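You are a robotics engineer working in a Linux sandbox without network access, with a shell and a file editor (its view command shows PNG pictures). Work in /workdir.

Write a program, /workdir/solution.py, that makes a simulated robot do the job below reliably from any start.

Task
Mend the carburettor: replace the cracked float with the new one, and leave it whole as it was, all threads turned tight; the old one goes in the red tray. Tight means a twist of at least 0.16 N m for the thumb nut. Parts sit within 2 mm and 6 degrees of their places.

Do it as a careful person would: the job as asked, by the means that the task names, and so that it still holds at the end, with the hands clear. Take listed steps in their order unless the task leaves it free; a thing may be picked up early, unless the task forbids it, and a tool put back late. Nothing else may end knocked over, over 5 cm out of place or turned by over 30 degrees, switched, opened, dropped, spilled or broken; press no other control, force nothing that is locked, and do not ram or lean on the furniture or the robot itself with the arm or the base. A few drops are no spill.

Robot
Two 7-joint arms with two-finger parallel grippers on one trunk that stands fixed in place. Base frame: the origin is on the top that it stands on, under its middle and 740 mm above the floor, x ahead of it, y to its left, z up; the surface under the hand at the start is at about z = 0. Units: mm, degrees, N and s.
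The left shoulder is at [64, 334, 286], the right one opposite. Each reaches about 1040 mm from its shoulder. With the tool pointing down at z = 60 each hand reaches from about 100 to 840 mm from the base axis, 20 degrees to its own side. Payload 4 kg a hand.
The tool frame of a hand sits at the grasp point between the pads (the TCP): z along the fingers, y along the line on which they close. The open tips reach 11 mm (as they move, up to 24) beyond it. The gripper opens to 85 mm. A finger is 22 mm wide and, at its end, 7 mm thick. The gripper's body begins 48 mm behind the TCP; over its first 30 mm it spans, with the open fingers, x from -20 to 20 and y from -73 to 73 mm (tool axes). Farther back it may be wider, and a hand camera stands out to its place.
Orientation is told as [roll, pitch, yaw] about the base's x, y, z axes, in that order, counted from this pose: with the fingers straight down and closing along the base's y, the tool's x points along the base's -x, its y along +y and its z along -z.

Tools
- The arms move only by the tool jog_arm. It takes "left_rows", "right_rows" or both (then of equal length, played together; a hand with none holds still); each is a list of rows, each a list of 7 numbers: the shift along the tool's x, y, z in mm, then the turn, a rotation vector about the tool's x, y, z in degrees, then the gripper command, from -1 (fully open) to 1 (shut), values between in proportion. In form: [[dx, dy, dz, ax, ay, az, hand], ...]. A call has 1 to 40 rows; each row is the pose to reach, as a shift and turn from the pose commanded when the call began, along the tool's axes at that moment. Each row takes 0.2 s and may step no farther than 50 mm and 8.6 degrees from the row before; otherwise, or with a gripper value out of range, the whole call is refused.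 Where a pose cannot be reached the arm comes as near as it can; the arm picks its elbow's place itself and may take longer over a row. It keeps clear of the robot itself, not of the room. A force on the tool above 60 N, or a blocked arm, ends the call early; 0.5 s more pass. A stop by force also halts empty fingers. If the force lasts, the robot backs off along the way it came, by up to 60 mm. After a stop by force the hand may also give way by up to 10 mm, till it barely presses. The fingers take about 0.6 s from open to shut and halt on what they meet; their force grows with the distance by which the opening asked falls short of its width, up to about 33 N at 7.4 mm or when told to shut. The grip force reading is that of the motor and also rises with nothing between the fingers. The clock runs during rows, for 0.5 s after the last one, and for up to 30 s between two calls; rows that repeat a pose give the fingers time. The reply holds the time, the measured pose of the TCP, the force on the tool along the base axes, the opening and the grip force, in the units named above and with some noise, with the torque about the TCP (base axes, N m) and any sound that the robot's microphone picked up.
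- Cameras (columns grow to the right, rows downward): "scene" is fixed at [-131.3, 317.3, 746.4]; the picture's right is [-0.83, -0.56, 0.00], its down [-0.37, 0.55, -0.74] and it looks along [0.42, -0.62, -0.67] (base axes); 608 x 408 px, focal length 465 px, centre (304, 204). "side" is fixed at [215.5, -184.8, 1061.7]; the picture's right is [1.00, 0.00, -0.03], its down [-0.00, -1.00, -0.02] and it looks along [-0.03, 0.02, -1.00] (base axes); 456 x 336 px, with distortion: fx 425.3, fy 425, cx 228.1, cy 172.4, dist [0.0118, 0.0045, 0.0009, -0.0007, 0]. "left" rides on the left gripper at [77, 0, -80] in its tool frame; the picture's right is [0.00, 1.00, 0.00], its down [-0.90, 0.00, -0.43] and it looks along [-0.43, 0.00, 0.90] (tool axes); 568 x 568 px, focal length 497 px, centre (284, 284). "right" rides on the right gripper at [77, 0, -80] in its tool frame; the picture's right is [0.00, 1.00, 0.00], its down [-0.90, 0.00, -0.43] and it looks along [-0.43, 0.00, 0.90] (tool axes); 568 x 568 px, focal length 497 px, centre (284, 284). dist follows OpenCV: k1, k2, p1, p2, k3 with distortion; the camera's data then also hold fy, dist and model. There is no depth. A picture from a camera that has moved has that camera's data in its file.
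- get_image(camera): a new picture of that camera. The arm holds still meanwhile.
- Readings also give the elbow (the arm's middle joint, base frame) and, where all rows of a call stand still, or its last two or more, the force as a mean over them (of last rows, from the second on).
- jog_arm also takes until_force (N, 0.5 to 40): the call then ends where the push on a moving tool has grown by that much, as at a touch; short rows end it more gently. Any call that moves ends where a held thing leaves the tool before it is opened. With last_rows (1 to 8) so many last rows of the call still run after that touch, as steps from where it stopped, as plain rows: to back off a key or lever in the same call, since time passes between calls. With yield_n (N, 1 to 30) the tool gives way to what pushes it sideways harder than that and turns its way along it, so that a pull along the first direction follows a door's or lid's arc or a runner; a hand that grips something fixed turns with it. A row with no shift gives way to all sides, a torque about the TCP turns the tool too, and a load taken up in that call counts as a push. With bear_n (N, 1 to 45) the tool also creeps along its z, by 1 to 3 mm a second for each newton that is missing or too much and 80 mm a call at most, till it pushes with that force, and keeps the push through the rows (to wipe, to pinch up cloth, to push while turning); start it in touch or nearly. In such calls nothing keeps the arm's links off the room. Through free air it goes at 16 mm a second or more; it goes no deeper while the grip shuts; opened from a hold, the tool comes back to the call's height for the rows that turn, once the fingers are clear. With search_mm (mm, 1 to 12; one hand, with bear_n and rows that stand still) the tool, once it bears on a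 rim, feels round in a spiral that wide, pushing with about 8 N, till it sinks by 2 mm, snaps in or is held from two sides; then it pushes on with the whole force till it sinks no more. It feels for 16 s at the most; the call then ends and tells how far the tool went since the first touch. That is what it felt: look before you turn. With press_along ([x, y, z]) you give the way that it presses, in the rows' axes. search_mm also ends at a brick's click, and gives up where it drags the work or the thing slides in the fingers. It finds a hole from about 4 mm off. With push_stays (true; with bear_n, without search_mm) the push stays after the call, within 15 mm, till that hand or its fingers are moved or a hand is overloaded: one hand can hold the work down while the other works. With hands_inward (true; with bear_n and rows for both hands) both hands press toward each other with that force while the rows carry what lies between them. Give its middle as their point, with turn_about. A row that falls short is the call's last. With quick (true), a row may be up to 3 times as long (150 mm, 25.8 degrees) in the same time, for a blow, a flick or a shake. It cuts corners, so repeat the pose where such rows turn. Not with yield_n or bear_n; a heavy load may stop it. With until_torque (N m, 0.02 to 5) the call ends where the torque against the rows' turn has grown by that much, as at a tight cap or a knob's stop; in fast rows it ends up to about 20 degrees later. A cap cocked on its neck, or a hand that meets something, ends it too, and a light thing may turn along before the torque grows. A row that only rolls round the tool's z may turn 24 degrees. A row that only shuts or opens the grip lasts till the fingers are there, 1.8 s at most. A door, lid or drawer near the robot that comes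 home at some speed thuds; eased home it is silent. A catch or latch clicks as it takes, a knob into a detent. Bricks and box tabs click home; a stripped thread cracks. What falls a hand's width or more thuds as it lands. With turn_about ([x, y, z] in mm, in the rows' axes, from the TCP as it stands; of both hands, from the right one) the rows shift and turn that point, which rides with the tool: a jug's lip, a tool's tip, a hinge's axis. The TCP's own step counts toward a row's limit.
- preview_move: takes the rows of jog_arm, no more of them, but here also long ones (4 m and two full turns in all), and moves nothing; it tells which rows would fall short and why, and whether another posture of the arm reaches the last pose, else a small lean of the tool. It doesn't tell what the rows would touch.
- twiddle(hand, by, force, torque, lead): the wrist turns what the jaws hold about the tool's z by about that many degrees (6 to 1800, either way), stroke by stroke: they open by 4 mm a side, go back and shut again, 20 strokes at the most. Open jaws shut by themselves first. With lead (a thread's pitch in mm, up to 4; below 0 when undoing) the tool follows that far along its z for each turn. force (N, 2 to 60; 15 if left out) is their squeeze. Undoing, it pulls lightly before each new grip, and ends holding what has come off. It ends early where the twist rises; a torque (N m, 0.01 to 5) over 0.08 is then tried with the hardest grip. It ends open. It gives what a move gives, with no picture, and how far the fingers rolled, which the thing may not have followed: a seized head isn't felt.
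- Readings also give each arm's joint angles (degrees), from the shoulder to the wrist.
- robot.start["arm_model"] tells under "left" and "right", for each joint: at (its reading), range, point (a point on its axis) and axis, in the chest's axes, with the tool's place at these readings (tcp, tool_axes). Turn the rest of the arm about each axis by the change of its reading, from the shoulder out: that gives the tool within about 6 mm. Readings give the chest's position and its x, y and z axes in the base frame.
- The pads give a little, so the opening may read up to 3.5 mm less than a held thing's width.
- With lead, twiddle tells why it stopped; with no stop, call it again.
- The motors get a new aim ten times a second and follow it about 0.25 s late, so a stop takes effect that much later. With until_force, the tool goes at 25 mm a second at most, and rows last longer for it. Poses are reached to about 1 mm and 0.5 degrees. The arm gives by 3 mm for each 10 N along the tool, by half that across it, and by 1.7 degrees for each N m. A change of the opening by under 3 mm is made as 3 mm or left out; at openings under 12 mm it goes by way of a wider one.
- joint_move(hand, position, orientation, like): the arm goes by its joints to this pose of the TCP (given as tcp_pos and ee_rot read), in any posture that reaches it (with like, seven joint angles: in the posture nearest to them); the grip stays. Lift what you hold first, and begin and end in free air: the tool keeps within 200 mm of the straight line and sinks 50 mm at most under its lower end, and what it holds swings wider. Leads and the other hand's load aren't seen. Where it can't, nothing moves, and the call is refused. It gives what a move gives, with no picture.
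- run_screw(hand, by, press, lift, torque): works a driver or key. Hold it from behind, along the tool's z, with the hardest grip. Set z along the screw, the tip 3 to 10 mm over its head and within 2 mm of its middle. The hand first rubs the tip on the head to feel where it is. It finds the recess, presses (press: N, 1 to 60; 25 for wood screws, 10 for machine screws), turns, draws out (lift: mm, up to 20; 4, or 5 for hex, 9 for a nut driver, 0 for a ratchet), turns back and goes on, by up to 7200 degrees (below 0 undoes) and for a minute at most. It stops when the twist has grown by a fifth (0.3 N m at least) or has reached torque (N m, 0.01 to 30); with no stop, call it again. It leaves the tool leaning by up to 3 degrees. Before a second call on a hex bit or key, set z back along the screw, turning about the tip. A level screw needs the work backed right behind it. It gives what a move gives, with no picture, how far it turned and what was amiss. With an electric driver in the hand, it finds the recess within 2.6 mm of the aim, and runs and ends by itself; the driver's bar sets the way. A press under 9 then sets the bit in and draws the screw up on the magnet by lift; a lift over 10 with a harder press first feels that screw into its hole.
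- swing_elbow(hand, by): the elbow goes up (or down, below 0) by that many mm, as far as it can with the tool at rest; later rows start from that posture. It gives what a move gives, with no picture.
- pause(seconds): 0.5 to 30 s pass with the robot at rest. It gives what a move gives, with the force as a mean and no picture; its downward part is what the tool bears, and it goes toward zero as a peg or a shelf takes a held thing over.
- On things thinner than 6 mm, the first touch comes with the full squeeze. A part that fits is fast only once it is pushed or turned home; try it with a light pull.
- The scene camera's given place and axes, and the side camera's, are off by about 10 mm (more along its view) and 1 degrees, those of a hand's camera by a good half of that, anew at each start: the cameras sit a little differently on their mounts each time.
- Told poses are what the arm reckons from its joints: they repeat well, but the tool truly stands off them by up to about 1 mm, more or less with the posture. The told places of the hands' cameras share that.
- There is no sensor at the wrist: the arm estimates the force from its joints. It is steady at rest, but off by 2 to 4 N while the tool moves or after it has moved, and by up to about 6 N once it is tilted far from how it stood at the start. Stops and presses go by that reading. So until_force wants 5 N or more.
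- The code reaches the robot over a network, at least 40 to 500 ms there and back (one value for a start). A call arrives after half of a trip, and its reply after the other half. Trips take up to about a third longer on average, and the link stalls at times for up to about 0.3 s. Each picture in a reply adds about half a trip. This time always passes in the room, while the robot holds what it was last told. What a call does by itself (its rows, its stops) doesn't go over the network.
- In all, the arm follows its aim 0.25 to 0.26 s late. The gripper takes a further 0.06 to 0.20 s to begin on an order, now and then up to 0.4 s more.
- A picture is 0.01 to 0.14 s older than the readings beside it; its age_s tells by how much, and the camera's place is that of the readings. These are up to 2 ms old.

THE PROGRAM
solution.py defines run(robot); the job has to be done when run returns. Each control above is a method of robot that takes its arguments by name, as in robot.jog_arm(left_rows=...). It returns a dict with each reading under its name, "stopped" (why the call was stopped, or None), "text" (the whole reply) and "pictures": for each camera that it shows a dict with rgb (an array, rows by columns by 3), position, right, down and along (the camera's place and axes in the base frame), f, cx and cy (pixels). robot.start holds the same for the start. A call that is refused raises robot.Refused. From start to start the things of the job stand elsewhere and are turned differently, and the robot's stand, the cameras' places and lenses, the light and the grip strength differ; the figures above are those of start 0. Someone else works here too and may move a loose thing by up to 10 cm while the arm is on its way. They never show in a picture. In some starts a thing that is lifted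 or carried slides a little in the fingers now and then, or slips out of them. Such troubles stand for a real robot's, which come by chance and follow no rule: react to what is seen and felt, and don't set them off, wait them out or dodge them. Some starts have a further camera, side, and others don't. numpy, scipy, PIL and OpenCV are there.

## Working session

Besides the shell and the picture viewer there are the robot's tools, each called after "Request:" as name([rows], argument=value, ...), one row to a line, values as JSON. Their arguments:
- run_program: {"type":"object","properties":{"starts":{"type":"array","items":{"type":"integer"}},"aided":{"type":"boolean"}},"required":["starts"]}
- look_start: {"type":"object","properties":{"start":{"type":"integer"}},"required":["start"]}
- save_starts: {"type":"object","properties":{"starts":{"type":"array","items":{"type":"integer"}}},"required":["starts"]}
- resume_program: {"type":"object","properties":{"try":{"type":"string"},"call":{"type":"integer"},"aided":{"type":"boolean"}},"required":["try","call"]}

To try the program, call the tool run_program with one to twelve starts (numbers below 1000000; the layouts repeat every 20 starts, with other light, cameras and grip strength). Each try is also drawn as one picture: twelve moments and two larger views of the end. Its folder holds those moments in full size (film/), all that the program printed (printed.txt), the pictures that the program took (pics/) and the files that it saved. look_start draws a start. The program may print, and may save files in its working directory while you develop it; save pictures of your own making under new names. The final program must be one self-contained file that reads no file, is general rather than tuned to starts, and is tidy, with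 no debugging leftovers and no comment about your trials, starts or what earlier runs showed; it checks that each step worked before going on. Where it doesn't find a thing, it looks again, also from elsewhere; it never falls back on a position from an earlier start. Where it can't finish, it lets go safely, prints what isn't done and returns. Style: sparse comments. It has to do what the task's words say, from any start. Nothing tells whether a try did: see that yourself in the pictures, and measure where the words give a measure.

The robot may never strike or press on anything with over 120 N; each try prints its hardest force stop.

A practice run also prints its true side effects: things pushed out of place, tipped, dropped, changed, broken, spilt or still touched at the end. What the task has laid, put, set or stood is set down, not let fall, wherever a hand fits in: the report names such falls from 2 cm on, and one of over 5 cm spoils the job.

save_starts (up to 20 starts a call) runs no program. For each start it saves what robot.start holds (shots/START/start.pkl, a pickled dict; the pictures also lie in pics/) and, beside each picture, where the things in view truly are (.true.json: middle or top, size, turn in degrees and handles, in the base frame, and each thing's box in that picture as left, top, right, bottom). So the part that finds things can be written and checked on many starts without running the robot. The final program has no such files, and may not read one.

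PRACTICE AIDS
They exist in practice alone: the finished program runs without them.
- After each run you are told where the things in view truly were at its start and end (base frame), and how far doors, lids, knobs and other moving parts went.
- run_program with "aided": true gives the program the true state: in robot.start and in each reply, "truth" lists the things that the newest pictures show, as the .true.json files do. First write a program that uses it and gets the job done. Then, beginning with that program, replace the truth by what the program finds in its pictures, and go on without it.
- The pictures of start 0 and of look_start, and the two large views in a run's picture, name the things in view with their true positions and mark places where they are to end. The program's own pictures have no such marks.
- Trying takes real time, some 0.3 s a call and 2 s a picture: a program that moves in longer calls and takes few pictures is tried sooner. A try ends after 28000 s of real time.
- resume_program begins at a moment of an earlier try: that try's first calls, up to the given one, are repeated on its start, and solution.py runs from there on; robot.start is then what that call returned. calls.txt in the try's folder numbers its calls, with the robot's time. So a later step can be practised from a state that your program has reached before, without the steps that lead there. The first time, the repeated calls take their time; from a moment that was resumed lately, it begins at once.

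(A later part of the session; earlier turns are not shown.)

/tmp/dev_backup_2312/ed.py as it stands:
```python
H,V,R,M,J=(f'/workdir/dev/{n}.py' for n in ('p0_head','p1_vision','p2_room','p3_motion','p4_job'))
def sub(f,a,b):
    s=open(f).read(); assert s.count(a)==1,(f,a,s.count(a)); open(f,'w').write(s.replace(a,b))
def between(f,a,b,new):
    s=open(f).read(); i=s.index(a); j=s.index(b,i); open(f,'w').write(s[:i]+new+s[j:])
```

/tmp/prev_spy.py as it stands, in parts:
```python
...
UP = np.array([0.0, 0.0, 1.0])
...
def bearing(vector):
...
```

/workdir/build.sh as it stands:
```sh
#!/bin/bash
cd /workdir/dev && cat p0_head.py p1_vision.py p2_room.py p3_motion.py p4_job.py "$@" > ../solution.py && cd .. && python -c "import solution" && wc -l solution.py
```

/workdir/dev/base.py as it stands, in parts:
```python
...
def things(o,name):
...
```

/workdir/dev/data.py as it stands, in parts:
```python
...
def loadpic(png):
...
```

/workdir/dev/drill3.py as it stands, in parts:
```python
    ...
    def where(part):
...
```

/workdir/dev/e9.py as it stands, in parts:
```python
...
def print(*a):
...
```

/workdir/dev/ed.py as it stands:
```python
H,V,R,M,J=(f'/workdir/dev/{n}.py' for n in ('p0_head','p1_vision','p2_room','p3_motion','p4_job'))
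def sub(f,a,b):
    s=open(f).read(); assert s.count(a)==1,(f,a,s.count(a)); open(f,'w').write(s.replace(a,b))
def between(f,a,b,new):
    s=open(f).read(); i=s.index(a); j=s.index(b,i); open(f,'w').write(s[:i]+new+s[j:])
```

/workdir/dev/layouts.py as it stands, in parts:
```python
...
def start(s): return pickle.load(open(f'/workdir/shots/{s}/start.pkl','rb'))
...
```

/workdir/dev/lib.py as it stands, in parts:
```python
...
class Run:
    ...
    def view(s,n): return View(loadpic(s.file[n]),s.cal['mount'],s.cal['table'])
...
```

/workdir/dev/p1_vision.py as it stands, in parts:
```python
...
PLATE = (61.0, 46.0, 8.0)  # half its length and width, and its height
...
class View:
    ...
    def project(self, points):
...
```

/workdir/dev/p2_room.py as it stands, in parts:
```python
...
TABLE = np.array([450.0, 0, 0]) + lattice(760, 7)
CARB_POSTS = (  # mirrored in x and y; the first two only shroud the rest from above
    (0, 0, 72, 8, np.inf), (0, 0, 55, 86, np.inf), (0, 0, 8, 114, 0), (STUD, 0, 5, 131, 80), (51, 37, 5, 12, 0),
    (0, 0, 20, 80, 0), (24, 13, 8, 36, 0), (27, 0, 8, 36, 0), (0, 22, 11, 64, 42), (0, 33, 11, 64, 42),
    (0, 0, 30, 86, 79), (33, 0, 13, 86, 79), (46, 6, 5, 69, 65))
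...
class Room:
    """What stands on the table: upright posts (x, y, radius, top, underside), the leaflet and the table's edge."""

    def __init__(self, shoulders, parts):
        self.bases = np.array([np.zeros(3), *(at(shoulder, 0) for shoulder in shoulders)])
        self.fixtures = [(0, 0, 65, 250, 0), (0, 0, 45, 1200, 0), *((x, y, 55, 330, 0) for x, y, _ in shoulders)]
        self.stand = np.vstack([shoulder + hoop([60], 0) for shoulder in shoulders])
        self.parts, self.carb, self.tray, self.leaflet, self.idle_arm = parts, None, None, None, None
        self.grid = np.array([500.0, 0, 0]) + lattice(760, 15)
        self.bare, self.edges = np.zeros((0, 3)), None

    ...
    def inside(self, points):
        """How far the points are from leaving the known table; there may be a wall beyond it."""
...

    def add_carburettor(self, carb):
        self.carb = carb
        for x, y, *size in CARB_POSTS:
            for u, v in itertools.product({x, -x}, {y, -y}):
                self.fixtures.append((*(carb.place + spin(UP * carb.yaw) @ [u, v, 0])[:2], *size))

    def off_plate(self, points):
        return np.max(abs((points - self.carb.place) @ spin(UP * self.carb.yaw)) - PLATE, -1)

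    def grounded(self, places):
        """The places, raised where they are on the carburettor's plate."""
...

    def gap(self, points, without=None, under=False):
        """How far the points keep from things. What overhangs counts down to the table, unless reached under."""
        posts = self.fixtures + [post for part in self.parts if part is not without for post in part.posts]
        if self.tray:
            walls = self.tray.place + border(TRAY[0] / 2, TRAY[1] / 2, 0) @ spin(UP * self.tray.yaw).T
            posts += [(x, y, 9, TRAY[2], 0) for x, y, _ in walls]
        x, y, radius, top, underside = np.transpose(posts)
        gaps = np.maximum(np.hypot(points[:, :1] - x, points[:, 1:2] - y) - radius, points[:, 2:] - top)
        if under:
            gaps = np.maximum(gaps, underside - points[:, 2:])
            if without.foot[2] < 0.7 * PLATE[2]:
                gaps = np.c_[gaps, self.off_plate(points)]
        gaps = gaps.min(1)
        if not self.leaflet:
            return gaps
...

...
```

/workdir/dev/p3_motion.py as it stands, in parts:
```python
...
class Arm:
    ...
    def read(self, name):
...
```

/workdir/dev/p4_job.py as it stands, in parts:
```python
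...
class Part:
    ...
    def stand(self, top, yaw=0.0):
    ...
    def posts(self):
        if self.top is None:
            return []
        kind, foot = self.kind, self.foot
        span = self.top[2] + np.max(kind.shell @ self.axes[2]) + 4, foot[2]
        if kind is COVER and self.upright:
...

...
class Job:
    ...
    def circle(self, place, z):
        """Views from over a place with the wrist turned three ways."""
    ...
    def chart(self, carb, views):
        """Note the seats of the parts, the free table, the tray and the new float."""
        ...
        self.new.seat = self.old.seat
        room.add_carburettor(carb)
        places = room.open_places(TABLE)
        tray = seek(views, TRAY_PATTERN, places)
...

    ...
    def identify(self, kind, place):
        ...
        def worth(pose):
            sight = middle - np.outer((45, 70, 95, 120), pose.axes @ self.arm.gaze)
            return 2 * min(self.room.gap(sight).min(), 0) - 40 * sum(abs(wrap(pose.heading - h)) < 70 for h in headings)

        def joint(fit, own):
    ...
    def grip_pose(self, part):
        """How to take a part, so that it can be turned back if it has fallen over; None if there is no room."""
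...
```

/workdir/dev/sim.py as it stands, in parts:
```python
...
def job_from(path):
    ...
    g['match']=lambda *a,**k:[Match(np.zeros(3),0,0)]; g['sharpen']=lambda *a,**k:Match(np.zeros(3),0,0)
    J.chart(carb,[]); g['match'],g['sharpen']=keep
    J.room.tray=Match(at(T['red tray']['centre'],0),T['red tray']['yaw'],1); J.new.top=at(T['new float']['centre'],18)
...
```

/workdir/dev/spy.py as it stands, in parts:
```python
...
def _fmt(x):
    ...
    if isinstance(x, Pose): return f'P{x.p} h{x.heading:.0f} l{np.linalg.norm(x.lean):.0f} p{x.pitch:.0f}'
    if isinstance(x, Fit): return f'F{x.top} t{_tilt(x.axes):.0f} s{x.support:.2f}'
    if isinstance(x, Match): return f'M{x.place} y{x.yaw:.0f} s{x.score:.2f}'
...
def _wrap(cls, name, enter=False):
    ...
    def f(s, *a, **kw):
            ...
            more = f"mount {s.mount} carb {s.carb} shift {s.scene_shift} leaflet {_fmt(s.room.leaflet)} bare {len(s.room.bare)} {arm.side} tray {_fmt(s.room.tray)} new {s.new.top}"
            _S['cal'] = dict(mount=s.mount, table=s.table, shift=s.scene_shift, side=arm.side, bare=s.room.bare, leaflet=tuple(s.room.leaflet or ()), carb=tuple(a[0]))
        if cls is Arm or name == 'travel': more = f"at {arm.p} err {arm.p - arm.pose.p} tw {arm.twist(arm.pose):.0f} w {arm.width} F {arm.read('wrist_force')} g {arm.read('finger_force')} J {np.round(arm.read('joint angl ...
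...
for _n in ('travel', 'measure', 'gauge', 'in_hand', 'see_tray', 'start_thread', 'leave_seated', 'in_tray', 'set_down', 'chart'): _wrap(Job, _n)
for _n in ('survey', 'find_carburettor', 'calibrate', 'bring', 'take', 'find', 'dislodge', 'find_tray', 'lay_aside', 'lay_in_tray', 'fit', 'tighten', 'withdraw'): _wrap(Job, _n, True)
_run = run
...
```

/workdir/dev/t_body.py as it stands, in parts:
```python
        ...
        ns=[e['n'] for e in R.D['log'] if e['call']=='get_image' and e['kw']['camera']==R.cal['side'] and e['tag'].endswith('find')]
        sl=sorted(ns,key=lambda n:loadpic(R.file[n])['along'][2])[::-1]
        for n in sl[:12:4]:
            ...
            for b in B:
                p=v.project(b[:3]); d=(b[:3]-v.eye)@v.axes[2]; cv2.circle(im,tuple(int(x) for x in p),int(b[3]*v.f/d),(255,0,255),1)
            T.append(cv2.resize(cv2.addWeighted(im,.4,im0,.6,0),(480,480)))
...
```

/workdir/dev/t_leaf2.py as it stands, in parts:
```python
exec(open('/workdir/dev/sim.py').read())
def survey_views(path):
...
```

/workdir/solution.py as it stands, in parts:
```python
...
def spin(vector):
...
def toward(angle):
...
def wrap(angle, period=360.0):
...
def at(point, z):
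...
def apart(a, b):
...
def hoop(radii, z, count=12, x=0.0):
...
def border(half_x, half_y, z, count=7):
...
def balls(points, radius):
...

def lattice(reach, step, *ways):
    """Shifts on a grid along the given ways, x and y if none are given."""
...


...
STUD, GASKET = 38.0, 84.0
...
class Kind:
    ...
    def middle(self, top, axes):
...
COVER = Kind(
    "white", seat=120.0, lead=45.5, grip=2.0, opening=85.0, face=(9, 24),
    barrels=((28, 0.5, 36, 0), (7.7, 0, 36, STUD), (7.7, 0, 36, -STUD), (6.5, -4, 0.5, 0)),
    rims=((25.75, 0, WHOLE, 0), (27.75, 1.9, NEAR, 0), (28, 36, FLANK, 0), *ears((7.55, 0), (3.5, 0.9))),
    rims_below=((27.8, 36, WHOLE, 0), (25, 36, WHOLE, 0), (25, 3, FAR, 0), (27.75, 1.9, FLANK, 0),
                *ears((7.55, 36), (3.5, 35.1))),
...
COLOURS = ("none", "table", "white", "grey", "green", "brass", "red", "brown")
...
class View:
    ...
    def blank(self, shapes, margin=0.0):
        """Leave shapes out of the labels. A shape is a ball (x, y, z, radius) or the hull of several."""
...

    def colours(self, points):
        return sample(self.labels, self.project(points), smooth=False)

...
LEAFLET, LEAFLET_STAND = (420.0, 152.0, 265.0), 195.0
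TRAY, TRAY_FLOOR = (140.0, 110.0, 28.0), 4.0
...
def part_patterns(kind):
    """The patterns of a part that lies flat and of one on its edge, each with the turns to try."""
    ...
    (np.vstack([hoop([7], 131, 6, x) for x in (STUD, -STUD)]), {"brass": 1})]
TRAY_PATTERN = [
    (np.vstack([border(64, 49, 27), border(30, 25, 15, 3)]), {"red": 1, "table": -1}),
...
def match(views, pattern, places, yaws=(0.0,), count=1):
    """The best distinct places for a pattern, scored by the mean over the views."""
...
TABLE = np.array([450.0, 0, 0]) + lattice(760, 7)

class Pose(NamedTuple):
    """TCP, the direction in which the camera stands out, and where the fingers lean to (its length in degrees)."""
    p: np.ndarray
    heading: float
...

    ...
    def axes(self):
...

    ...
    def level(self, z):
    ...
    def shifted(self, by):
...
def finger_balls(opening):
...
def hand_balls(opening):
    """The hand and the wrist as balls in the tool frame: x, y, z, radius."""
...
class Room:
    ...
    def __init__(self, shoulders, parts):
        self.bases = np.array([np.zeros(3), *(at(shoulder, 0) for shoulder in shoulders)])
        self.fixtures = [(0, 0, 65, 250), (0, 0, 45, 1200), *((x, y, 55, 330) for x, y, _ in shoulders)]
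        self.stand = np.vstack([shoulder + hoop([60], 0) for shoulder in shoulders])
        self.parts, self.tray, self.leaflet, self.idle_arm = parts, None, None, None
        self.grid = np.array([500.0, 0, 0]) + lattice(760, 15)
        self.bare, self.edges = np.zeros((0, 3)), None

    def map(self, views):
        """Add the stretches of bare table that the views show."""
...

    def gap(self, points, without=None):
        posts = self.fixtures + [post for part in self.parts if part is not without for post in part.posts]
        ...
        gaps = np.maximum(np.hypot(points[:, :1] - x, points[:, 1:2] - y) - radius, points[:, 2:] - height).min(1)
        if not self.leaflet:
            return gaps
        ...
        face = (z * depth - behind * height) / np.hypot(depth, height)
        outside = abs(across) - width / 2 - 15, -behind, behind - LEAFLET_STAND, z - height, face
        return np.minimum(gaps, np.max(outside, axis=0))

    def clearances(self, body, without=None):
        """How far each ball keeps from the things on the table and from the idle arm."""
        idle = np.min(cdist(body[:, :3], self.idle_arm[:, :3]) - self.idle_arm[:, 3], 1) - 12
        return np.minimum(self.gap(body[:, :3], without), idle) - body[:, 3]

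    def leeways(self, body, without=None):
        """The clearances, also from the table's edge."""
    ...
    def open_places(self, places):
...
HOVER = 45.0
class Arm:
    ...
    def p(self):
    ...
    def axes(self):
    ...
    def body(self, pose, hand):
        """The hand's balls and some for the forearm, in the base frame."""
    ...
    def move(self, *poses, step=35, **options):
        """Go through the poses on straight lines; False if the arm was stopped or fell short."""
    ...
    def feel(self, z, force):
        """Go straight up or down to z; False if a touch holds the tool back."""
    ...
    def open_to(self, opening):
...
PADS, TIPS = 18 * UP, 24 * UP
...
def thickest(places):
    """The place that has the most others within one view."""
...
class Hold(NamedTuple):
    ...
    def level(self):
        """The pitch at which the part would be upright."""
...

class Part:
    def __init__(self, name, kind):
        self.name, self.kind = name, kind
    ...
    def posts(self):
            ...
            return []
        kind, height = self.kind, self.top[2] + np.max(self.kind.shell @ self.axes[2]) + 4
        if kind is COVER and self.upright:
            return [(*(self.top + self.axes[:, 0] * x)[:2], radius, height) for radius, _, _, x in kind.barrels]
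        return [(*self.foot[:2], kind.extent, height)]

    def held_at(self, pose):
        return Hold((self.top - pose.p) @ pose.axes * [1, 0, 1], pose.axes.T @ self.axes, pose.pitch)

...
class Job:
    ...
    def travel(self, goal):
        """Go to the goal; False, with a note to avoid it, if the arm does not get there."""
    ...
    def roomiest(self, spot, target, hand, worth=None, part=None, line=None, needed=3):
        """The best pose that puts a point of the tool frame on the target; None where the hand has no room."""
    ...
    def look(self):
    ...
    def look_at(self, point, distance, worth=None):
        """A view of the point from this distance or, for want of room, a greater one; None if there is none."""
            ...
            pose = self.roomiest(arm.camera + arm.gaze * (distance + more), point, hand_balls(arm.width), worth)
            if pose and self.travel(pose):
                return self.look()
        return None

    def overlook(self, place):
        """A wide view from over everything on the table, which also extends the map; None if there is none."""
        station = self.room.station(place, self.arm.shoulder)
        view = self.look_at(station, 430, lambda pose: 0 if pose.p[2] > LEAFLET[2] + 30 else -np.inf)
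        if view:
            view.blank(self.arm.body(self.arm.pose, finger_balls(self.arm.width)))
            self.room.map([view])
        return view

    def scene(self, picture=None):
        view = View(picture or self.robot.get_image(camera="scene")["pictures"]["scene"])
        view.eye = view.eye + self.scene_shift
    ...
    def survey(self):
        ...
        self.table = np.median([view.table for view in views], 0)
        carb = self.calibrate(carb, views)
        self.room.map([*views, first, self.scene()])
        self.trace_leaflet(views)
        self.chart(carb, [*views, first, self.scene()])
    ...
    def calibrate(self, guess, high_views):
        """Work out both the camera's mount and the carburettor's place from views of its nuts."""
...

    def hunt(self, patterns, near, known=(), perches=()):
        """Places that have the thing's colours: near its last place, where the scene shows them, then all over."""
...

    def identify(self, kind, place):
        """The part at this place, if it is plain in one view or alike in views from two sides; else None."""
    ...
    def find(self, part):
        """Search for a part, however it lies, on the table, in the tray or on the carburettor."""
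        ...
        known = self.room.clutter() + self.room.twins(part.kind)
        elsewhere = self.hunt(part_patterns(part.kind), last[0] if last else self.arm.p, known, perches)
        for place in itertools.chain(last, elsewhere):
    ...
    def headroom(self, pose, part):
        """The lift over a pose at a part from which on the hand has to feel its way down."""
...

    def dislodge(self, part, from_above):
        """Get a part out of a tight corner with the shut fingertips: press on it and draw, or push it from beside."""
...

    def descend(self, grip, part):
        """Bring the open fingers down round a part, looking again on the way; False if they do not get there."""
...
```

View /tmp/x.png

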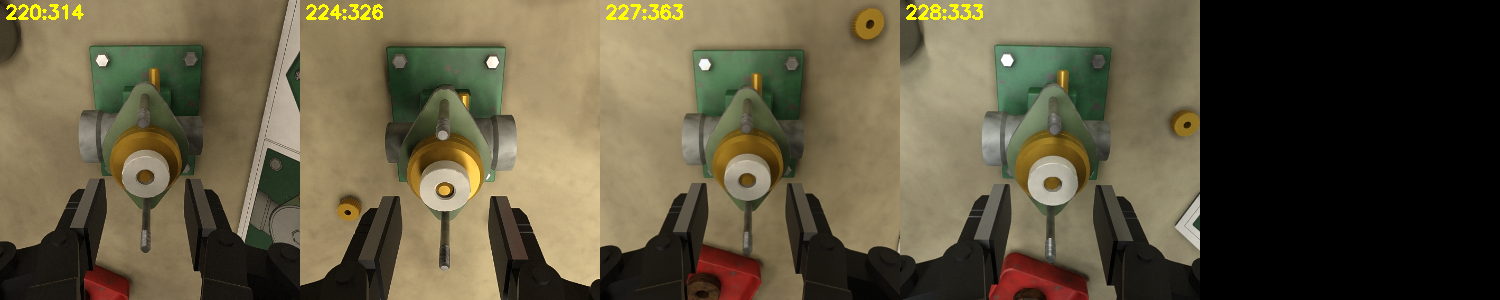

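```bash
cd /workdir; python - <<'EOF'
s=open('dev/t_body.py').read()
import re
s=re.sub(r'FLARE_PATTERN=.*\n','FLARE_PATTERN=[(np.linspace([40,-7.5,66.5],[51,-7.5,66.5],6),{"brass":1})]\n',s,1)
s=s.replace("cv2.circle(im,tuple(int(x) for x in p),int(b[3]*v.f/d),(255,0,255),1)","d>20 and cv2.circle(im,tuple(int(x) for x in p),int(b[3]*v.f/d),(255,0,255),1)")
s=s.replace("sl=sorted(ns,key=lambda n:loadpic(R.file[n])['along'][2])[::-1]","ns=[n for n in ns if R.view(n).inside(R.view(n).project(c.place+50*UP),120) and np.linalg.norm(R.view(n).eye-c.place)<330]; sl=sorted(ns,key=lambda n:loadpic(R.file[n])['along'][2])[::-1]")
open('dev/t_body.py','w').write(s)
EOF
time python dev/t_body.py
```

```text
043_start160 3 [0.   0.61] | 043_start163 3 [0.   0.56] | 043_start164 3 [0.17 0.39] | 043_start166 3 [0.11 0.28] | 043_start169 3 [0.17 0.44] | 043_start171 3 [0.11 0.67] | 043_start174 3 [0.   0.67] | 043_start179 3 [0.22 0.39] | 043_start194 3 [0.17 0.61] | 043_start214 3 [0.   0.67] | 045_start3 3 [0.11 0.56] | 045_start4 3 [0.11 0.33] | 045_start5 3 [0.   0.61] | 045_start6 3 [0.17 0.39] | 030_start100 0 [nan nan] | 030_start101 0 [nan nan] | 030_start102 0 [nan nan] | 030_start103 0 [nan nan] | 030_start104 0 [nan nan] | 030_start105 0 [nan nan] | 030_start106 0 [nan nan] | 030_start107 0 [nan nan] | 030_start108 0 [nan nan] | 030_start109 0 [nan nan] | 031_start82 0 [nan nan] | 032_start72 0 [nan nan] | 033_start78 0 [nan nan] | 034_start78 0 [nan nan] | 035_start110 3 [0.   0.39] | 035_start111 3 [0.11 0.56] | 035_start114 3 [0.28 0.44] | 035_start115 3 [0.   0.33] | 035_start126 3 [0.06 0.39] | 036_start112 3 [0.  0.5] | 036_start113 3 [0.17 0.61] | 036_start116 3 [0.17 0.56] | 036_start117 3 [0.   0.22] | 036_start118 3 [0.   0.33] | 036_start119 3 [0.17 0.44] | 036_start130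 3 [0.   0.33] | 036_start131 3 [0.11 0.61] | 036_start134 3 [0.06 0.67] | 036_start135 3 [0.  0.5] | 037_start113 0 [nan nan] | 038_start140 3 [0.   0.33] | 038_start141 3 [0.   0.61] | 038_start142 3 [0.28 0.56] | 038_start143 3 [0.   0.67] | 038_start144 3 [0.17 0.39] | 038_start146 3 [0.   0.28] | 038_start149 3 [0.17 0.56] | 038_start151 3 [0.11 0.67] | 039_start143 3 [0.   0.67] | 039_start145 3 [0.   0.33] | 039_start147 3 [0.22 0.83] | 039_start148 3 [0.28 0.56] | 039_start150 3 [0.   0.33] | 039_start152 3 [0.   0.56] | 039_start153 3 [0.17 0.78] | 039_start154 3 [0.06 0.67] | 039_start155 3 [0.   0.22] | 039_start156 3 [0.28 0.44] | 039_start157 3 [0.   0.33] | 039_start158 3 [0.06 0.06] | <stdin>:3: DeprecationWarning: 'count' is passed as positional argument
numpy/_core/fromnumeric.py:3860: RuntimeWarning: Mean of empty slice.
  return _methods._mean(a, axis=axis, dtype=dtype,
numpy/_core/_methods.py:144: RuntimeWarning: invalid value encountered in scalar divide
  ret = ret.dtype.type(ret / rcount)

real	0m40.935s
user	0m38.650s
sys	0m1.645s
```

View /tmp/x.png

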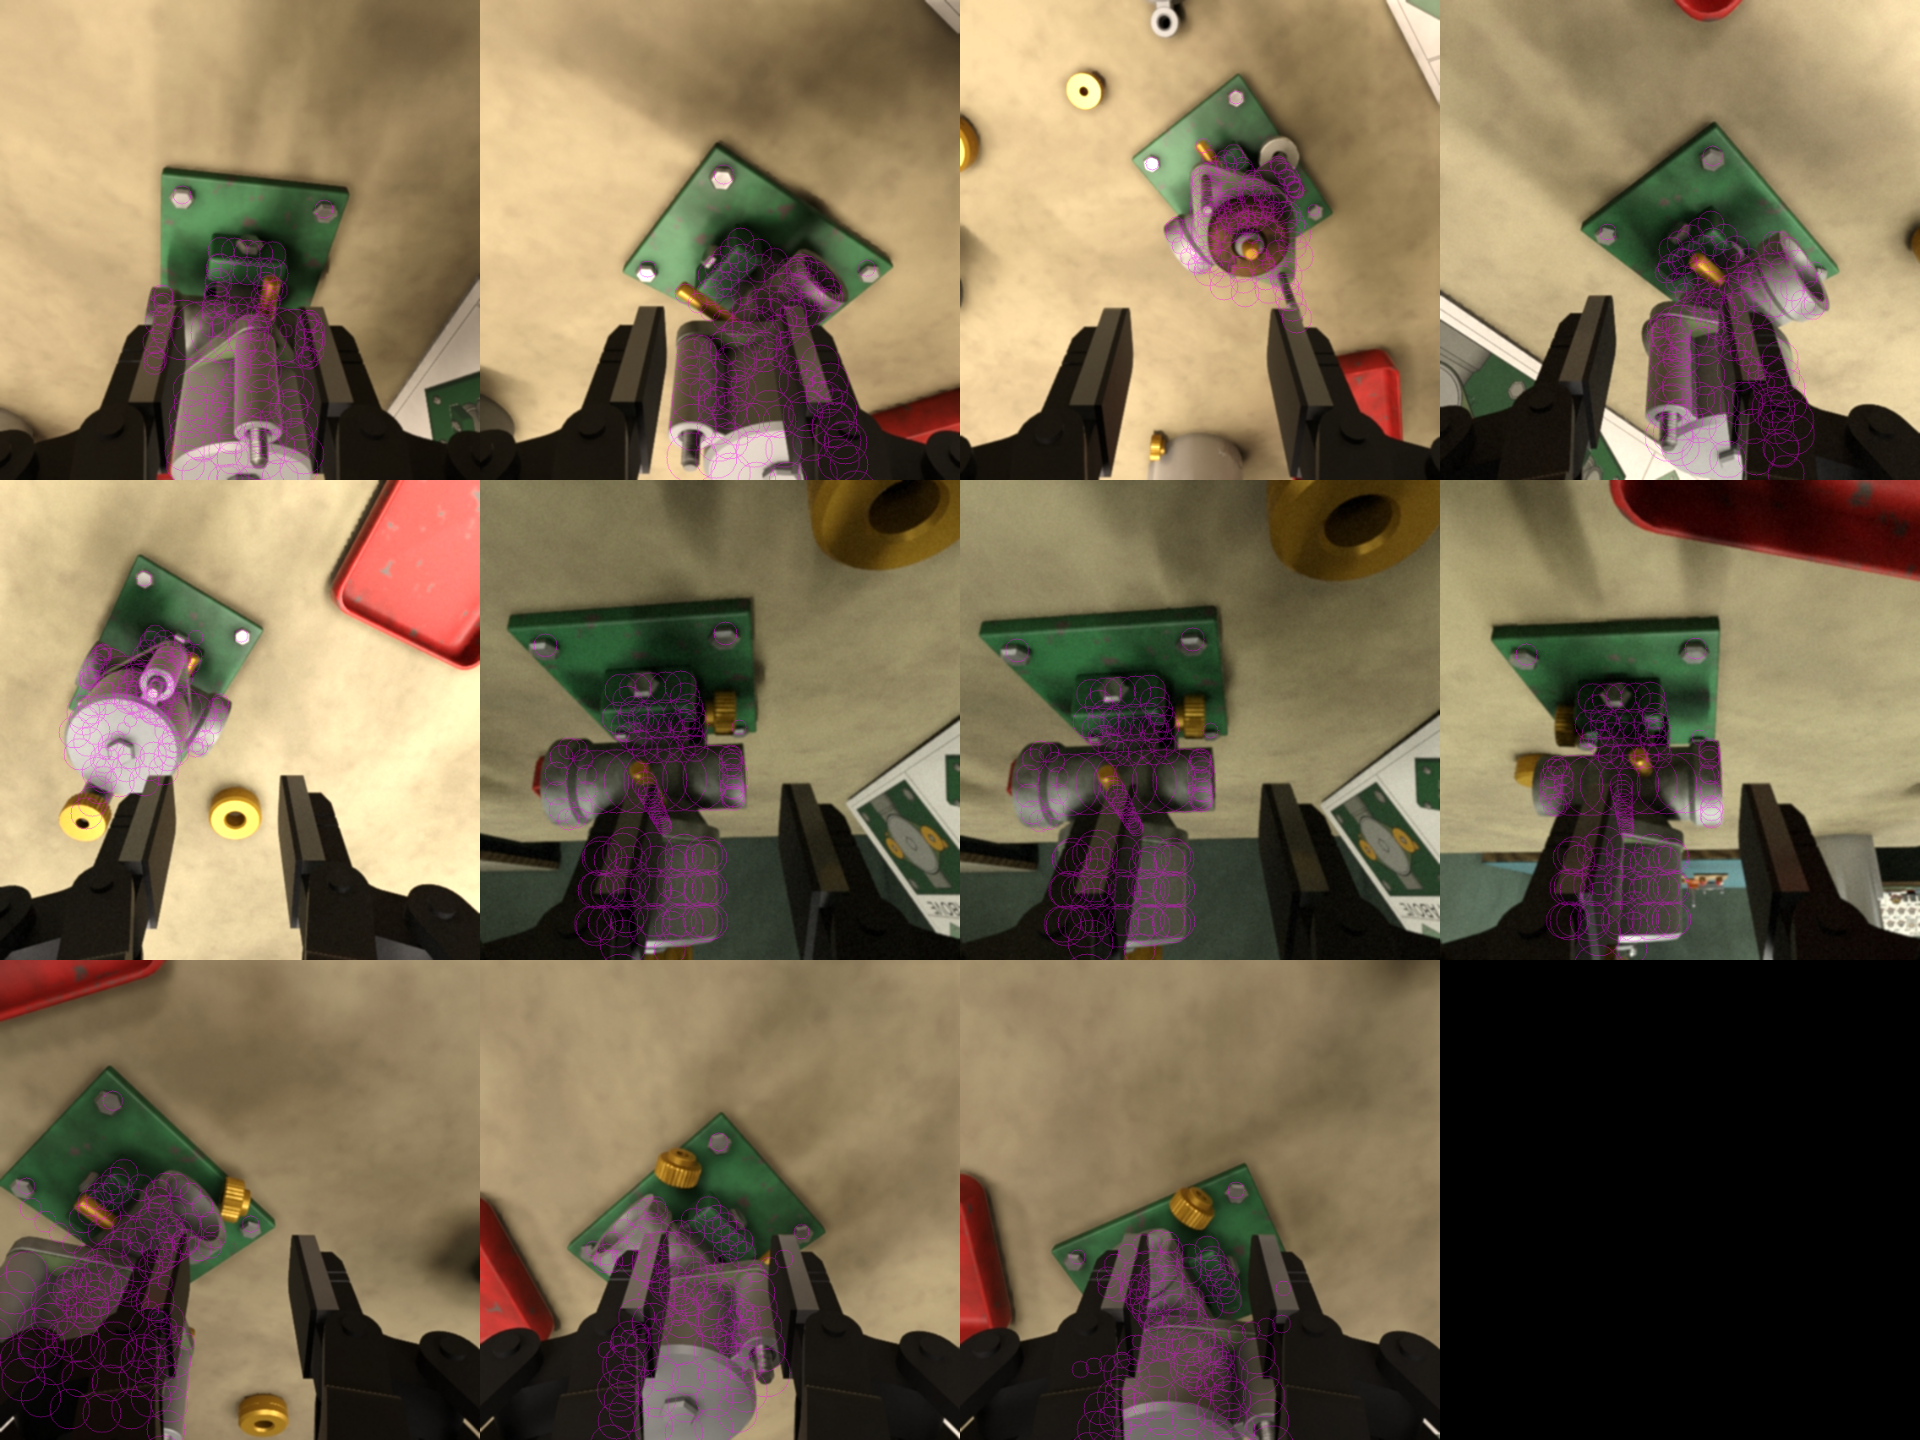

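```bash
cd /workdir; mkdir -p dev/old/v45; cp dev/p?_*.py dev/old/v45/; python - <<'EOF'
exec(open('/workdir/dev/ed.py').read())
sub(H,'''def lattice(reach''','''def outside(points, shapes):
    """How far the points keep from the nearest of some balls."""
    return np.min(cdist(points, shapes[:, :3]) - shapes[:, 3], 1)


def lattice(reach''')

sub(V,'''    def colours(self, points):''','''    def rule_out_table(self, corners):
        """Within these corners no table shows, so what has its tint is a pale thing in shade."""
        within = cv2.fillConvexPoly(0 * self.labels, cv2.convexHull(self.project(corners).astype(np.int32)), 1)
        self.labels[(within > 0) & (self.labels == COLOURS.index("table"))] = COLOURS.index("grey")

    def colours(self, points):''')
sub(V,'''TRAY_PATTERN = [''','''TUBE_PATTERN = [(np.linspace([40, -7.5, 66.5], [51, -7.5, 66.5], 6), {"brass": 1})]  # tells the carburettor's ends apart
TRAY_PATTERN = [''')

between(R,'CARB_POSTS = (','\n\nclass Pose','''CARB_POSTS = ((0, 72, 8), (0, 55, 86), (0, 8, 114), (STUD, 5, 131), (-STUD, 5, 131))  # offset, radius, top
CARB_BODY = np.vstack([  # clamp, bolts, pipe, its narrow and its flared end, fuel tubes, cover, studs
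    *(balls(border(23, 14, z, 5), 7.5) for z in (10, 20, 29)), balls(border(51, 37, 7, 2), 5),
    balls(np.linspace([0, -27, 52], [0, 30, 52], 9), 15.5),
    *(balls(hoop([radius], y, 16)[:, [0, 2, 1]] + 52 * UP, 5.5) for radius, y in ((10, -35), (17, 42))),
    balls(np.linspace([-50, 7.5, 66.5], [50, -7.5, 66.5], 21), 4.5),
    *(balls(hoop([24], z), 8) for z in (87, 100, 113)),
    *(balls(np.linspace([x, 0, 87], [x, 0, 127], 5), 8) for x in (STUD, -STUD))])
''')
sub(R,'upright posts (x, y, radius, top, underside), the leaflet and the table\'s edge','upright posts (x, y, radius, top), the leaning leaflet and the table\'s edge')
sub(R,'[(0, 0, 65, 250, 0), (0, 0, 45, 1200, 0), *((x, y, 55, 330, 0) for','[(0, 0, 65, 250), (0, 0, 45, 1200), *((x, y, 55, 330) for')
sub(R,'''        self.parts, self.carb, self.tray, self.leaflet, self.idle_arm = parts, None, None, None, None
''','''        self.parts, self.tray, self.leaflet, self.idle_arm = parts, None, None, None
        self.carb, self.plate, self.carb_body = None, None, None
''')
between(R,'    def add_carburettor','    def off_plate','''    def add_carburettor(self, carb):
        self.carb, axes = carb, spin(UP * carb.yaw)
        self.plate = carb.place + border(*PLATE, 2) @ axes.T
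        self.carb_body = balls(carb.place + CARB_BODY[:, :3] @ axes.T, CARB_BODY[:, 3])
        self.fixtures += [(*(carb.place + x * axes[:, 0])[:2], radius, top) for x, radius, top in CARB_POSTS]

''')
between(R,'    def gap(self','        if not self.leaflet','''    def gap(self, points, without=None, under=False):
        """How far the points keep from things. The carburettor counts as a block, unless it is to be reached under."""
        posts = self.fixtures + [post for part in self.parts if part is not without for post in part.posts]
        if self.tray:
            walls = self.tray.place + border(TRAY[0] / 2, TRAY[1] / 2, 0) @ spin(UP * self.tray.yaw).T
            posts += [(x, y, 9, TRAY[2]) for x, y, _ in walls]
        x, y, radius, top = np.transpose([post for post in posts if not under or apart(post, self.carb.place) > 45])
        gaps = np.maximum(np.hypot(points[:, :1] - x, points[:, 1:2] - y) - radius, points[:, 2:] - top).min(1)
        if under:
            gaps = np.minimum(gaps, outside(points, self.carb_body))
            if without and without.foot[2] < 0.7 * PLATE[2]:
                gaps = np.minimum(gaps, self.off_plate(points))
''')
sub(R,'''        outside = abs(across) - width / 2 - 15, -behind, behind - LEAFLET_STAND, z - height, face
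        return np.minimum(gaps, np.max(outside, axis=0))''','''        beyond = abs(across) - width / 2 - 15, -behind, behind - LEAFLET_STAND, z - height, face
        return np.minimum(gaps, np.max(beyond, axis=0))''')
sub(R,'''        idle = np.min(cdist(body[:, :3], self.idle_arm[:, :3]) - self.idle_arm[:, 3], 1) - 12
        return np.minimum(self.gap(body[:, :3], without, under), idle) - body[:, 3]''','''        return np.minimum(self.gap(body[:, :3], without, under), outside(body[:, :3], self.idle_arm) - 12) - body[:, 3]''')

between(J,'        kind, foot = self.kind, self.foot\n        span','\n    def held_at','''        kind, height = self.kind, self.top[2] + np.max(self.kind.shell @ self.axes[2]) + 4
        if kind is COVER and self.upright:
            return [(*(self.top + self.axes[:, 0] * x)[:2], radius, height) for radius, _, _, x in kind.barrels]
        return [(*self.foot[:2], kind.extent, height)]
''')
sub(J,'''            if pose and self.travel(pose):
                return self.look()
        return None
''','''            if pose and self.travel(pose):
                view = self.look()
                view.blank(arm.body(arm.pose, finger_balls(arm.width)))
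                view.rule_out_table(self.room.plate)
                return view
        return None

    def peeks(self):
        """Slanting views onto the carburettor's plate from both its ends, each with its middle."""
        def slant(way, pose):
            return 150 * min(pose.axes @ self.arm.gaze @ way, 0.7)

        for end in (0, 180):
            yield self.look_at(at(self.carb, 15), 260, partial(slant, toward(self.room.carb.yaw + end))), self.carb
''')
sub(J,'''            view.blank(self.arm.body(self.arm.pose, finger_balls(self.arm.width)))
            self.room.map([view])''','''            self.room.map([view])''')
sub(J,'''        carb = self.calibrate(carb, views)
''','''        carb = self.calibrate(carb, views)
        self.room.add_carburettor(match(views, TUBE_PATTERN, carb.place[None], (carb.yaw, carb.yaw + 180))[0])
''')
sub(J,'''        room.add_carburettor(carb)
        places''','''        places''')
between(J,'    def hunt(self','    def identify','''    def vantages(self, patterns, near, known, extra):
        """Views with their middles: over the last place, the extra ones, where the scene hints, then all over."""
        unseen, place = TABLE[np.linalg.norm(TABLE - at(self.arm.shoulder, 0), axis=1) < 950], at(near, 0)
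        for widely in (False, True) * 15:
            view, distance = self.overlook(place), np.linalg.norm(unseen - place, axis=1)
            bare = view is not None and view.colours(unseen) == COLOURS.index("table")
            unseen = unseen[distance > np.where(bare, 260, 70)]
            yield view, place
            yield from extra
            left, scene = self.room.open_places(unseen), self.scene()
            if not len(left):
                return
            scene.blank(known, 8)
            hint = max((match([scene], pattern, left, yaws)[0] for pattern, yaws in patterns), key=lambda m: m.score)
            if hint.score > 0.8:
                place = hint.place
            else:
                place = thickest(left[::9]) if widely else min(left, key=partial(apart, near))

    def hunt(self, patterns, near, known=(), perches=(), extra=()):
        """Places that have the thing's colours, on the ground or at these heights on the carburettor."""
        room, tried = self.room, []
        for view, place in self.vantages(patterns, near, known, extra):
            if view is None:
                continue
            view.blank(known)
            found = [match([view], pattern, at(self.carb, z) + lattice(48, 2), yaws)[0]
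                     for pattern, yaws in patterns for z in perches]
            view.blank(room.carb_body[room.carb_body[:, 2] > 40])
            around, fresh = room.grounded(room.open_places(place + lattice(270, 3.5))), []
            found += [m for pattern, yaws in patterns for m in match([view], pattern, around, yaws, 4)]
            for spot, _, score in sorted(found, key=lambda m: -m.score):
                if score > 0.62 and sum(np.linalg.norm(spot - other) < 14 for other in tried + fresh) < 2:
                    tried.append(spot)
                    fresh.append(spot)
                    yield spot

''')
sub(J,'''            sight = middle - np.outer((45, 70, 95, 120), pose.axes @ self.arm.gaze)
            return 2 * min(self.room.gap(sight).min(), 0) - 40 * sum(abs(wrap(pose.heading - h)) < 70 for h in headings)
''','''            sight = middle - np.outer(np.arange(25, 130, 13), pose.axes @ self.arm.gaze)
            hidden = max(11 - self.room.gap(sight, under=True).min(), 0) if place[2] < 50 else 0
            return -3 * hidden - 40 * sum(abs(wrap(pose.heading - other)) < 70 for other in headings)
''')
sub(J,'''        elsewhere = self.hunt(part_patterns(part.kind), last[0] if last else self.arm.p, known, perches)''','''        elsewhere = self.hunt(part_patterns(part.kind), last[0] if last else self.arm.p, known, perches, self.peeks())''')
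between(J,'    def dislodge','    def descend','''    def shoves(self, part, under):
        """Strokes for the fingertips that press on a part and draw it, and ones that push it from beside."""
        kind, foot = part.kind, part.foot

        def room_along(stroke):
            return self.room.leeways(balls(np.linspace(foot, foot + stroke, 9), 0), part, under)

        ways = sorted(hoop([1], 0, 24), key=lambda way: -room_along(way * 35).sum())
        here, behind, top = room_along(0).min(), kind.extent + 14, 2 * kind.middle(part.top, part.axes) - foot
        free = [way for way in ways if room_along(UP * 6 - way * behind).min() > min(10, here - 3)
                and room_along(way * 35).min() > min(kind.radius, here) - 3]
        pushes = [Shove(foot + UP * 6 - way * behind, 0.0, way * (40 + kind.extent - kind.radius)) for way in free]
        return [Shove(top + UP * 5, (top - foot)[2] + 5, ways[0] * 35)], pushes

    def shove(self, part, plan, under):
        """Make a stroke with the shut fingers; False if the hand has no room for it."""
        arm, room, hand = self.arm, self.room, hand_balls(0)

        def worth(pose):
            return 5 * np.minimum(room.leeways(arm.body(pose.shifted(plan.stroke), hand), part, under), 0).sum()

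        if under:
            hand = np.vstack([hand, hand - [0, 0, 2 * HOVER, 0]])
        needed = -4 if under else min(-5, room.gap(plan.start[None], part)[0] - 20)
        pose = self.roomiest(TIPS, plan.start, hand, worth, part, None, needed, under)
        if pose is None:
            return False
        hover = -2 * HOVER * pose.axes[:, 2] if under else self.headroom(pose, part) + UP * part.kind.radius
        if self.travel(pose.shifted(hover)):
            if arm.feel(pose.p[2], 6, hover) and plan.depth:
                arm.feel(pose.p[2] - plan.depth, 6)
            if arm.p[2] < pose.p[2] + 6:
                arm.move(arm.pose.shifted(plan.stroke), step=4, until_force=15)
            arm.move(arm.pose.level(pose.p[2] + hover[2], hover))
            part.top = None
        self.refused.append(pose)
        return True

    def dislodge(self, part, from_above):
        """Get a part out of a tight corner, and find it again."""
        under = apart(part.foot, self.carb) < 66 and part.foot[2] < 50
        draws, pushes = self.shoves(part, under)
        self.arm.open_to(0.0)
        for plan in draws + pushes if from_above else pushes + draws:
            if self.shove(part, plan, under):
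                break
        self.arm.open_to(part.kind.opening)
        self.find(part)

''')
sub(J,'''class Part:
''','''class Shove(NamedTuple):
    """Where the fingertips come in, how far they feel down from there, and their stroke."""
    start: np.ndarray
    depth: float
    stroke: np.ndarray


class Part:
''')
s=open('dev/spy.py').read()
s=s.replace("'find', 'dislodge', 'find_tray'","'find', 'dislodge', 'shove', 'find_tray'").replace("    if isinstance(x, Fit):","    if isinstance(x, Shove): return f'S{(x.start - _S[\"job\"].carb) @ spin(UP * _S[\"job\"].room.carb.yaw)} d{x.depth:.0f} {x.stroke @ spin(UP * _S[\"job\"].room.carb.yaw)}'\n    if isinstance(x, Fit):")
s=s.replace("carb=tuple(a[0]))","carb=tuple(s.room.carb))")
open('dev/spy.py','w').write(s)
EOF
./build.sh; awk 'length>120{print FILENAME": "FNR}' solution.py; grep -n "outside" solution.py; cat dev/layouts.py
```

```text
1641 solution.py
solution.py: 436
67:def outside(points, shapes):
598:            gaps = np.minimum(gaps, outside(points, self.carb_body))
612:        return np.minimum(self.gap(body[:, :3], without, under), outside(body[:, :3], self.idle_arm) - 12) - body[:, 3]
import json,glob,pickle,numpy as np
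def layout(s):
    T={}
    for f in glob.glob(f'/workdir/shots/{s}/pics/*.true.json'):
        for t in json.load(open(f))['things']:
            t.setdefault('centre',t.get('top')); T.setdefault(t['name'],t)
    return T
def start(s): return pickle.load(open(f'/workdir/shots/{s}/start.pkl','rb'))
if __name__=='__main__':
  for s in range(20):
    T=layout(s); S=start(s)
    d=lambda n:[int(np.hypot(T[n]['centre'][0]-60,T[n]['centre'][1]-y)) for y in (330,-330)]
    c=lambda n:[int(v) for v in T[n]['centre'][:2]]
    print(s,'carb',c('float chamber cover'),T['float chamber cover']['yaw'],d('float chamber cover'),'fl',c('new float'),d('new float'),'tray',c('red tray'),T['red tray']['yaw'],d('red tray'),'leaf',c('leaflet'),T['leaflet']['yaw'],'L',np.round(S['left_tcp_pos']).astype(int).tolist(),'R',np.round(S['right_tcp_pos']).astype(int).tolist(), list(S['pictures']))
```

```bash
cd /workdir; python - <<'EOF'
exec(open('/workdir/dev/ed.py').read())
sub(V,'''TUBE_PATTERN = [(np.linspace([40, -7.5, 66.5], [51, -7.5, 66.5], 6), {"brass": 1})]  # tells the carburettor's ends apart''','''TUBE_PATTERN = [(np.linspace([40, -7.5, 66.5], [51, -7.5, 66.5], 6), {"brass": 1})]  # the longer of its fuel tubes''')
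sub('/workdir/dev/sim.py',"J.chart(carb,[]);","J.room.add_carburettor(carb); J.chart(carb,[]);")
EOF
cat > dev/t_shove.py <<'EOF'
exec(open('/workdir/dev/sim.py').read())
import time
for path in sys.argv[1:]:
    J=job_from('runs/'+path); A=spin(UP*J.room.carb.yaw); nut=J.nuts[0]; J.arm.opening=0
    chosen=[]
    def travel(goal): return False
    J.travel=travel
    print(path, J.carb, J.room.carb.yaw)
    for y in (33,-33,40,-40,58,-58):
        row=[]
        for x in (-35,-20,-10,0,10,20,35):
            z=8 if abs(y)<46 else 0
            nut.stand(J.carb+A@[x,y,z+14]); J.refused=[]; t=time.time()
            g=J.grip_pose(nut)
            under=apart(nut.foot,J.carb)<66
            d,p=J.shoves(nut,under); out='G' if g else ''
            for name,plans in (('d',d),('p',p)):
                for plan in plans:
                    if J.shove(nut,plan,under):
                        q=J.refused.pop(); hand=hand_balls(0)
                        far=[k for k in np.linspace(0,1,11) if J.room.leeways(J.arm.body(q.shifted(plan.stroke*k),hand),nut,under).min()<-4]
                        out+=f"{name}{bearing(plan.stroke@A):.0f}/{q.pitch:.0f}/{(far[0] if far else 1)*np.linalg.norm(plan.stroke):.0f} "; break
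            row.append(f'{out:26s}')
        print(f'{y:4d}',''.join(row),f'{time.time()-t:.1f}')
EOF
python dev/t_shove.py 045_start5 045_start4 045_start6
```

```text
045_start5 [ 319.63 -199.04    0.  ] 89.75152140524919
  33 d52/52/35 p52/45/40       p22/52/28                 p7/52/16                  p172/52/20                p172/52/32                d82/52/4 p157/52/40       d127/15/35 p127/45/40      0.7
 -33 d-53/10/35 p-53/45/40     d-83/52/35 p-23/40/40     p-8/52/40                 p-8/40/24                 p-173/35/20               d-98/52/35 p-158/35/40    d-128/-10/35 p-128/50/40   0.7
  40 d67/40/35 p67/45/40       d97/52/7 p37/52/40        p22/52/16                 p172/-42/12               p157/30/16                d82/52/7 p142/52/40       d112/15/35 p112/25/40      0.7
 -40 Gd-53/15/35 p-68/25/40    d-83/52/35 p-38/20/40     d-98/52/21 p-23/30/40     p-8/35/40                 d-83/52/35 p-158/40/40    d-98/52/35 p-143/25/40    Gd-128/-10/35 p-113/45/40  0.7
  58 d127/52/35 p157/-40/0     d97/52/35                 d97/30/35                 d97/52/35                 d97/52/35                 d97/20/35                 Gd52/35/35 p22/45/0        0.5
 -58 Gd-128/30/35 p-158/40/0   Gd-83/-10/35              Gd-83/15/35               Gd-83/20/35               Gd-83/-10/35              Gd-83/-10/35              Gd-53/35/35 p-23/52/0      0.7
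045_start4 [549.45  20.79   0.  ] 0.17387731374879972
  33 d52/15/35 p52/45/40       d97/52/4 p22/52/40        p7/52/24                  p7/50/12                  p172/-10/4                                          d127/-10/14 p127/52/20     0.7
 -33 d-53/10/35 p-53/45/40     d-83/52/35 p157/50/40     p-8/52/40                 p-173/50/40               p-173/50/40               d-98/50/35 p-158/35/40    d-128/15/35 p-128/40/40    0.8
  40 Gd67/15/35 p67/45/40      d97/52/35 p37/45/40       p22/50/24                 p7/50/16                  p157/-10/4                p142/-10/12               d112/10/35 p112/52/12      0.7
 -40 Gd-53/15/35 p-68/25/40    d-68/52/35 p-38/25/40     d-98/52/35 p-23/30/40     p-8/35/40                 d-83/52/35 p-158/25/40    d-98/52/35 p-143/25/40    Gd-128/15/35 p-113/40/40   0.8
  58 Gd127/25/35 p157/50/0     Gd97/15/35                Gd97/52/35                Gd97/35/35                Gd97/20/35                d97/25/35                 Gd52/40/35 p22/45/0        0.7
 -58 Gd-98/25/35 p-83/52/0     Gd-83/20/35               Gd-83/20/35               Gd-83/15/35               Gd-83/20/35               Gd-83/20/35               Gd-53/25/35 p-23/52/0      0.7
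045_start6 [261.76 -22.12   0.  ] 134.42123420999496
  33 d53/15/35 p53/40/40       d98/52/35 p23/52/40       p8/52/32                  p8/52/16                  p173/-15/4                p158/52/8                 d128/15/25 p128/45/16      0.7
 -33 d-52/15/35 p-52/45/40     d-82/52/35 p-22/35/40     p-7/52/40                 p-172/-40/24              p-172/45/40               d-97/50/35 p-157/40/40    d-127/-10/35 p-127/40/40   0.8
  40 d68/15/35 p68/45/40       d98/52/35 p38/52/40       p23/52/28                 p8/52/20                  p158/-15/4                p143/15/12                d113/15/35 p113/30/36      0.7
 -40 Gd-52/20/35 p-67/25/40    d-82/52/35 p-37/20/40     d-97/52/35 p-22/30/40     p-172/45/40               d-82/52/21 p-157/35/40    d-97/45/35 p-142/25/40    Gd-127/15/35 p-112/40/40   0.8
  58 Gd98/45/35 p83/52/0       d83/45/35                 d83/52/35                 d83/52/35                 d83/52/35                 Gd83/-10/35               Gd53/-10/35 p23/-10/0      0.7
 -58 Gd-127/30/35 p-157/52/0   Gd-97/-10/35              Gd-97/20/35               Gd-97/-10/35              Gd-97/-10/35              Gd-97/-10/35              Gd-52/30/35 p-22/45/0      0.7
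```

```bash
cd /workdir; ./build.sh spy.py drill3.py
```

```text
1796 solution.py
```

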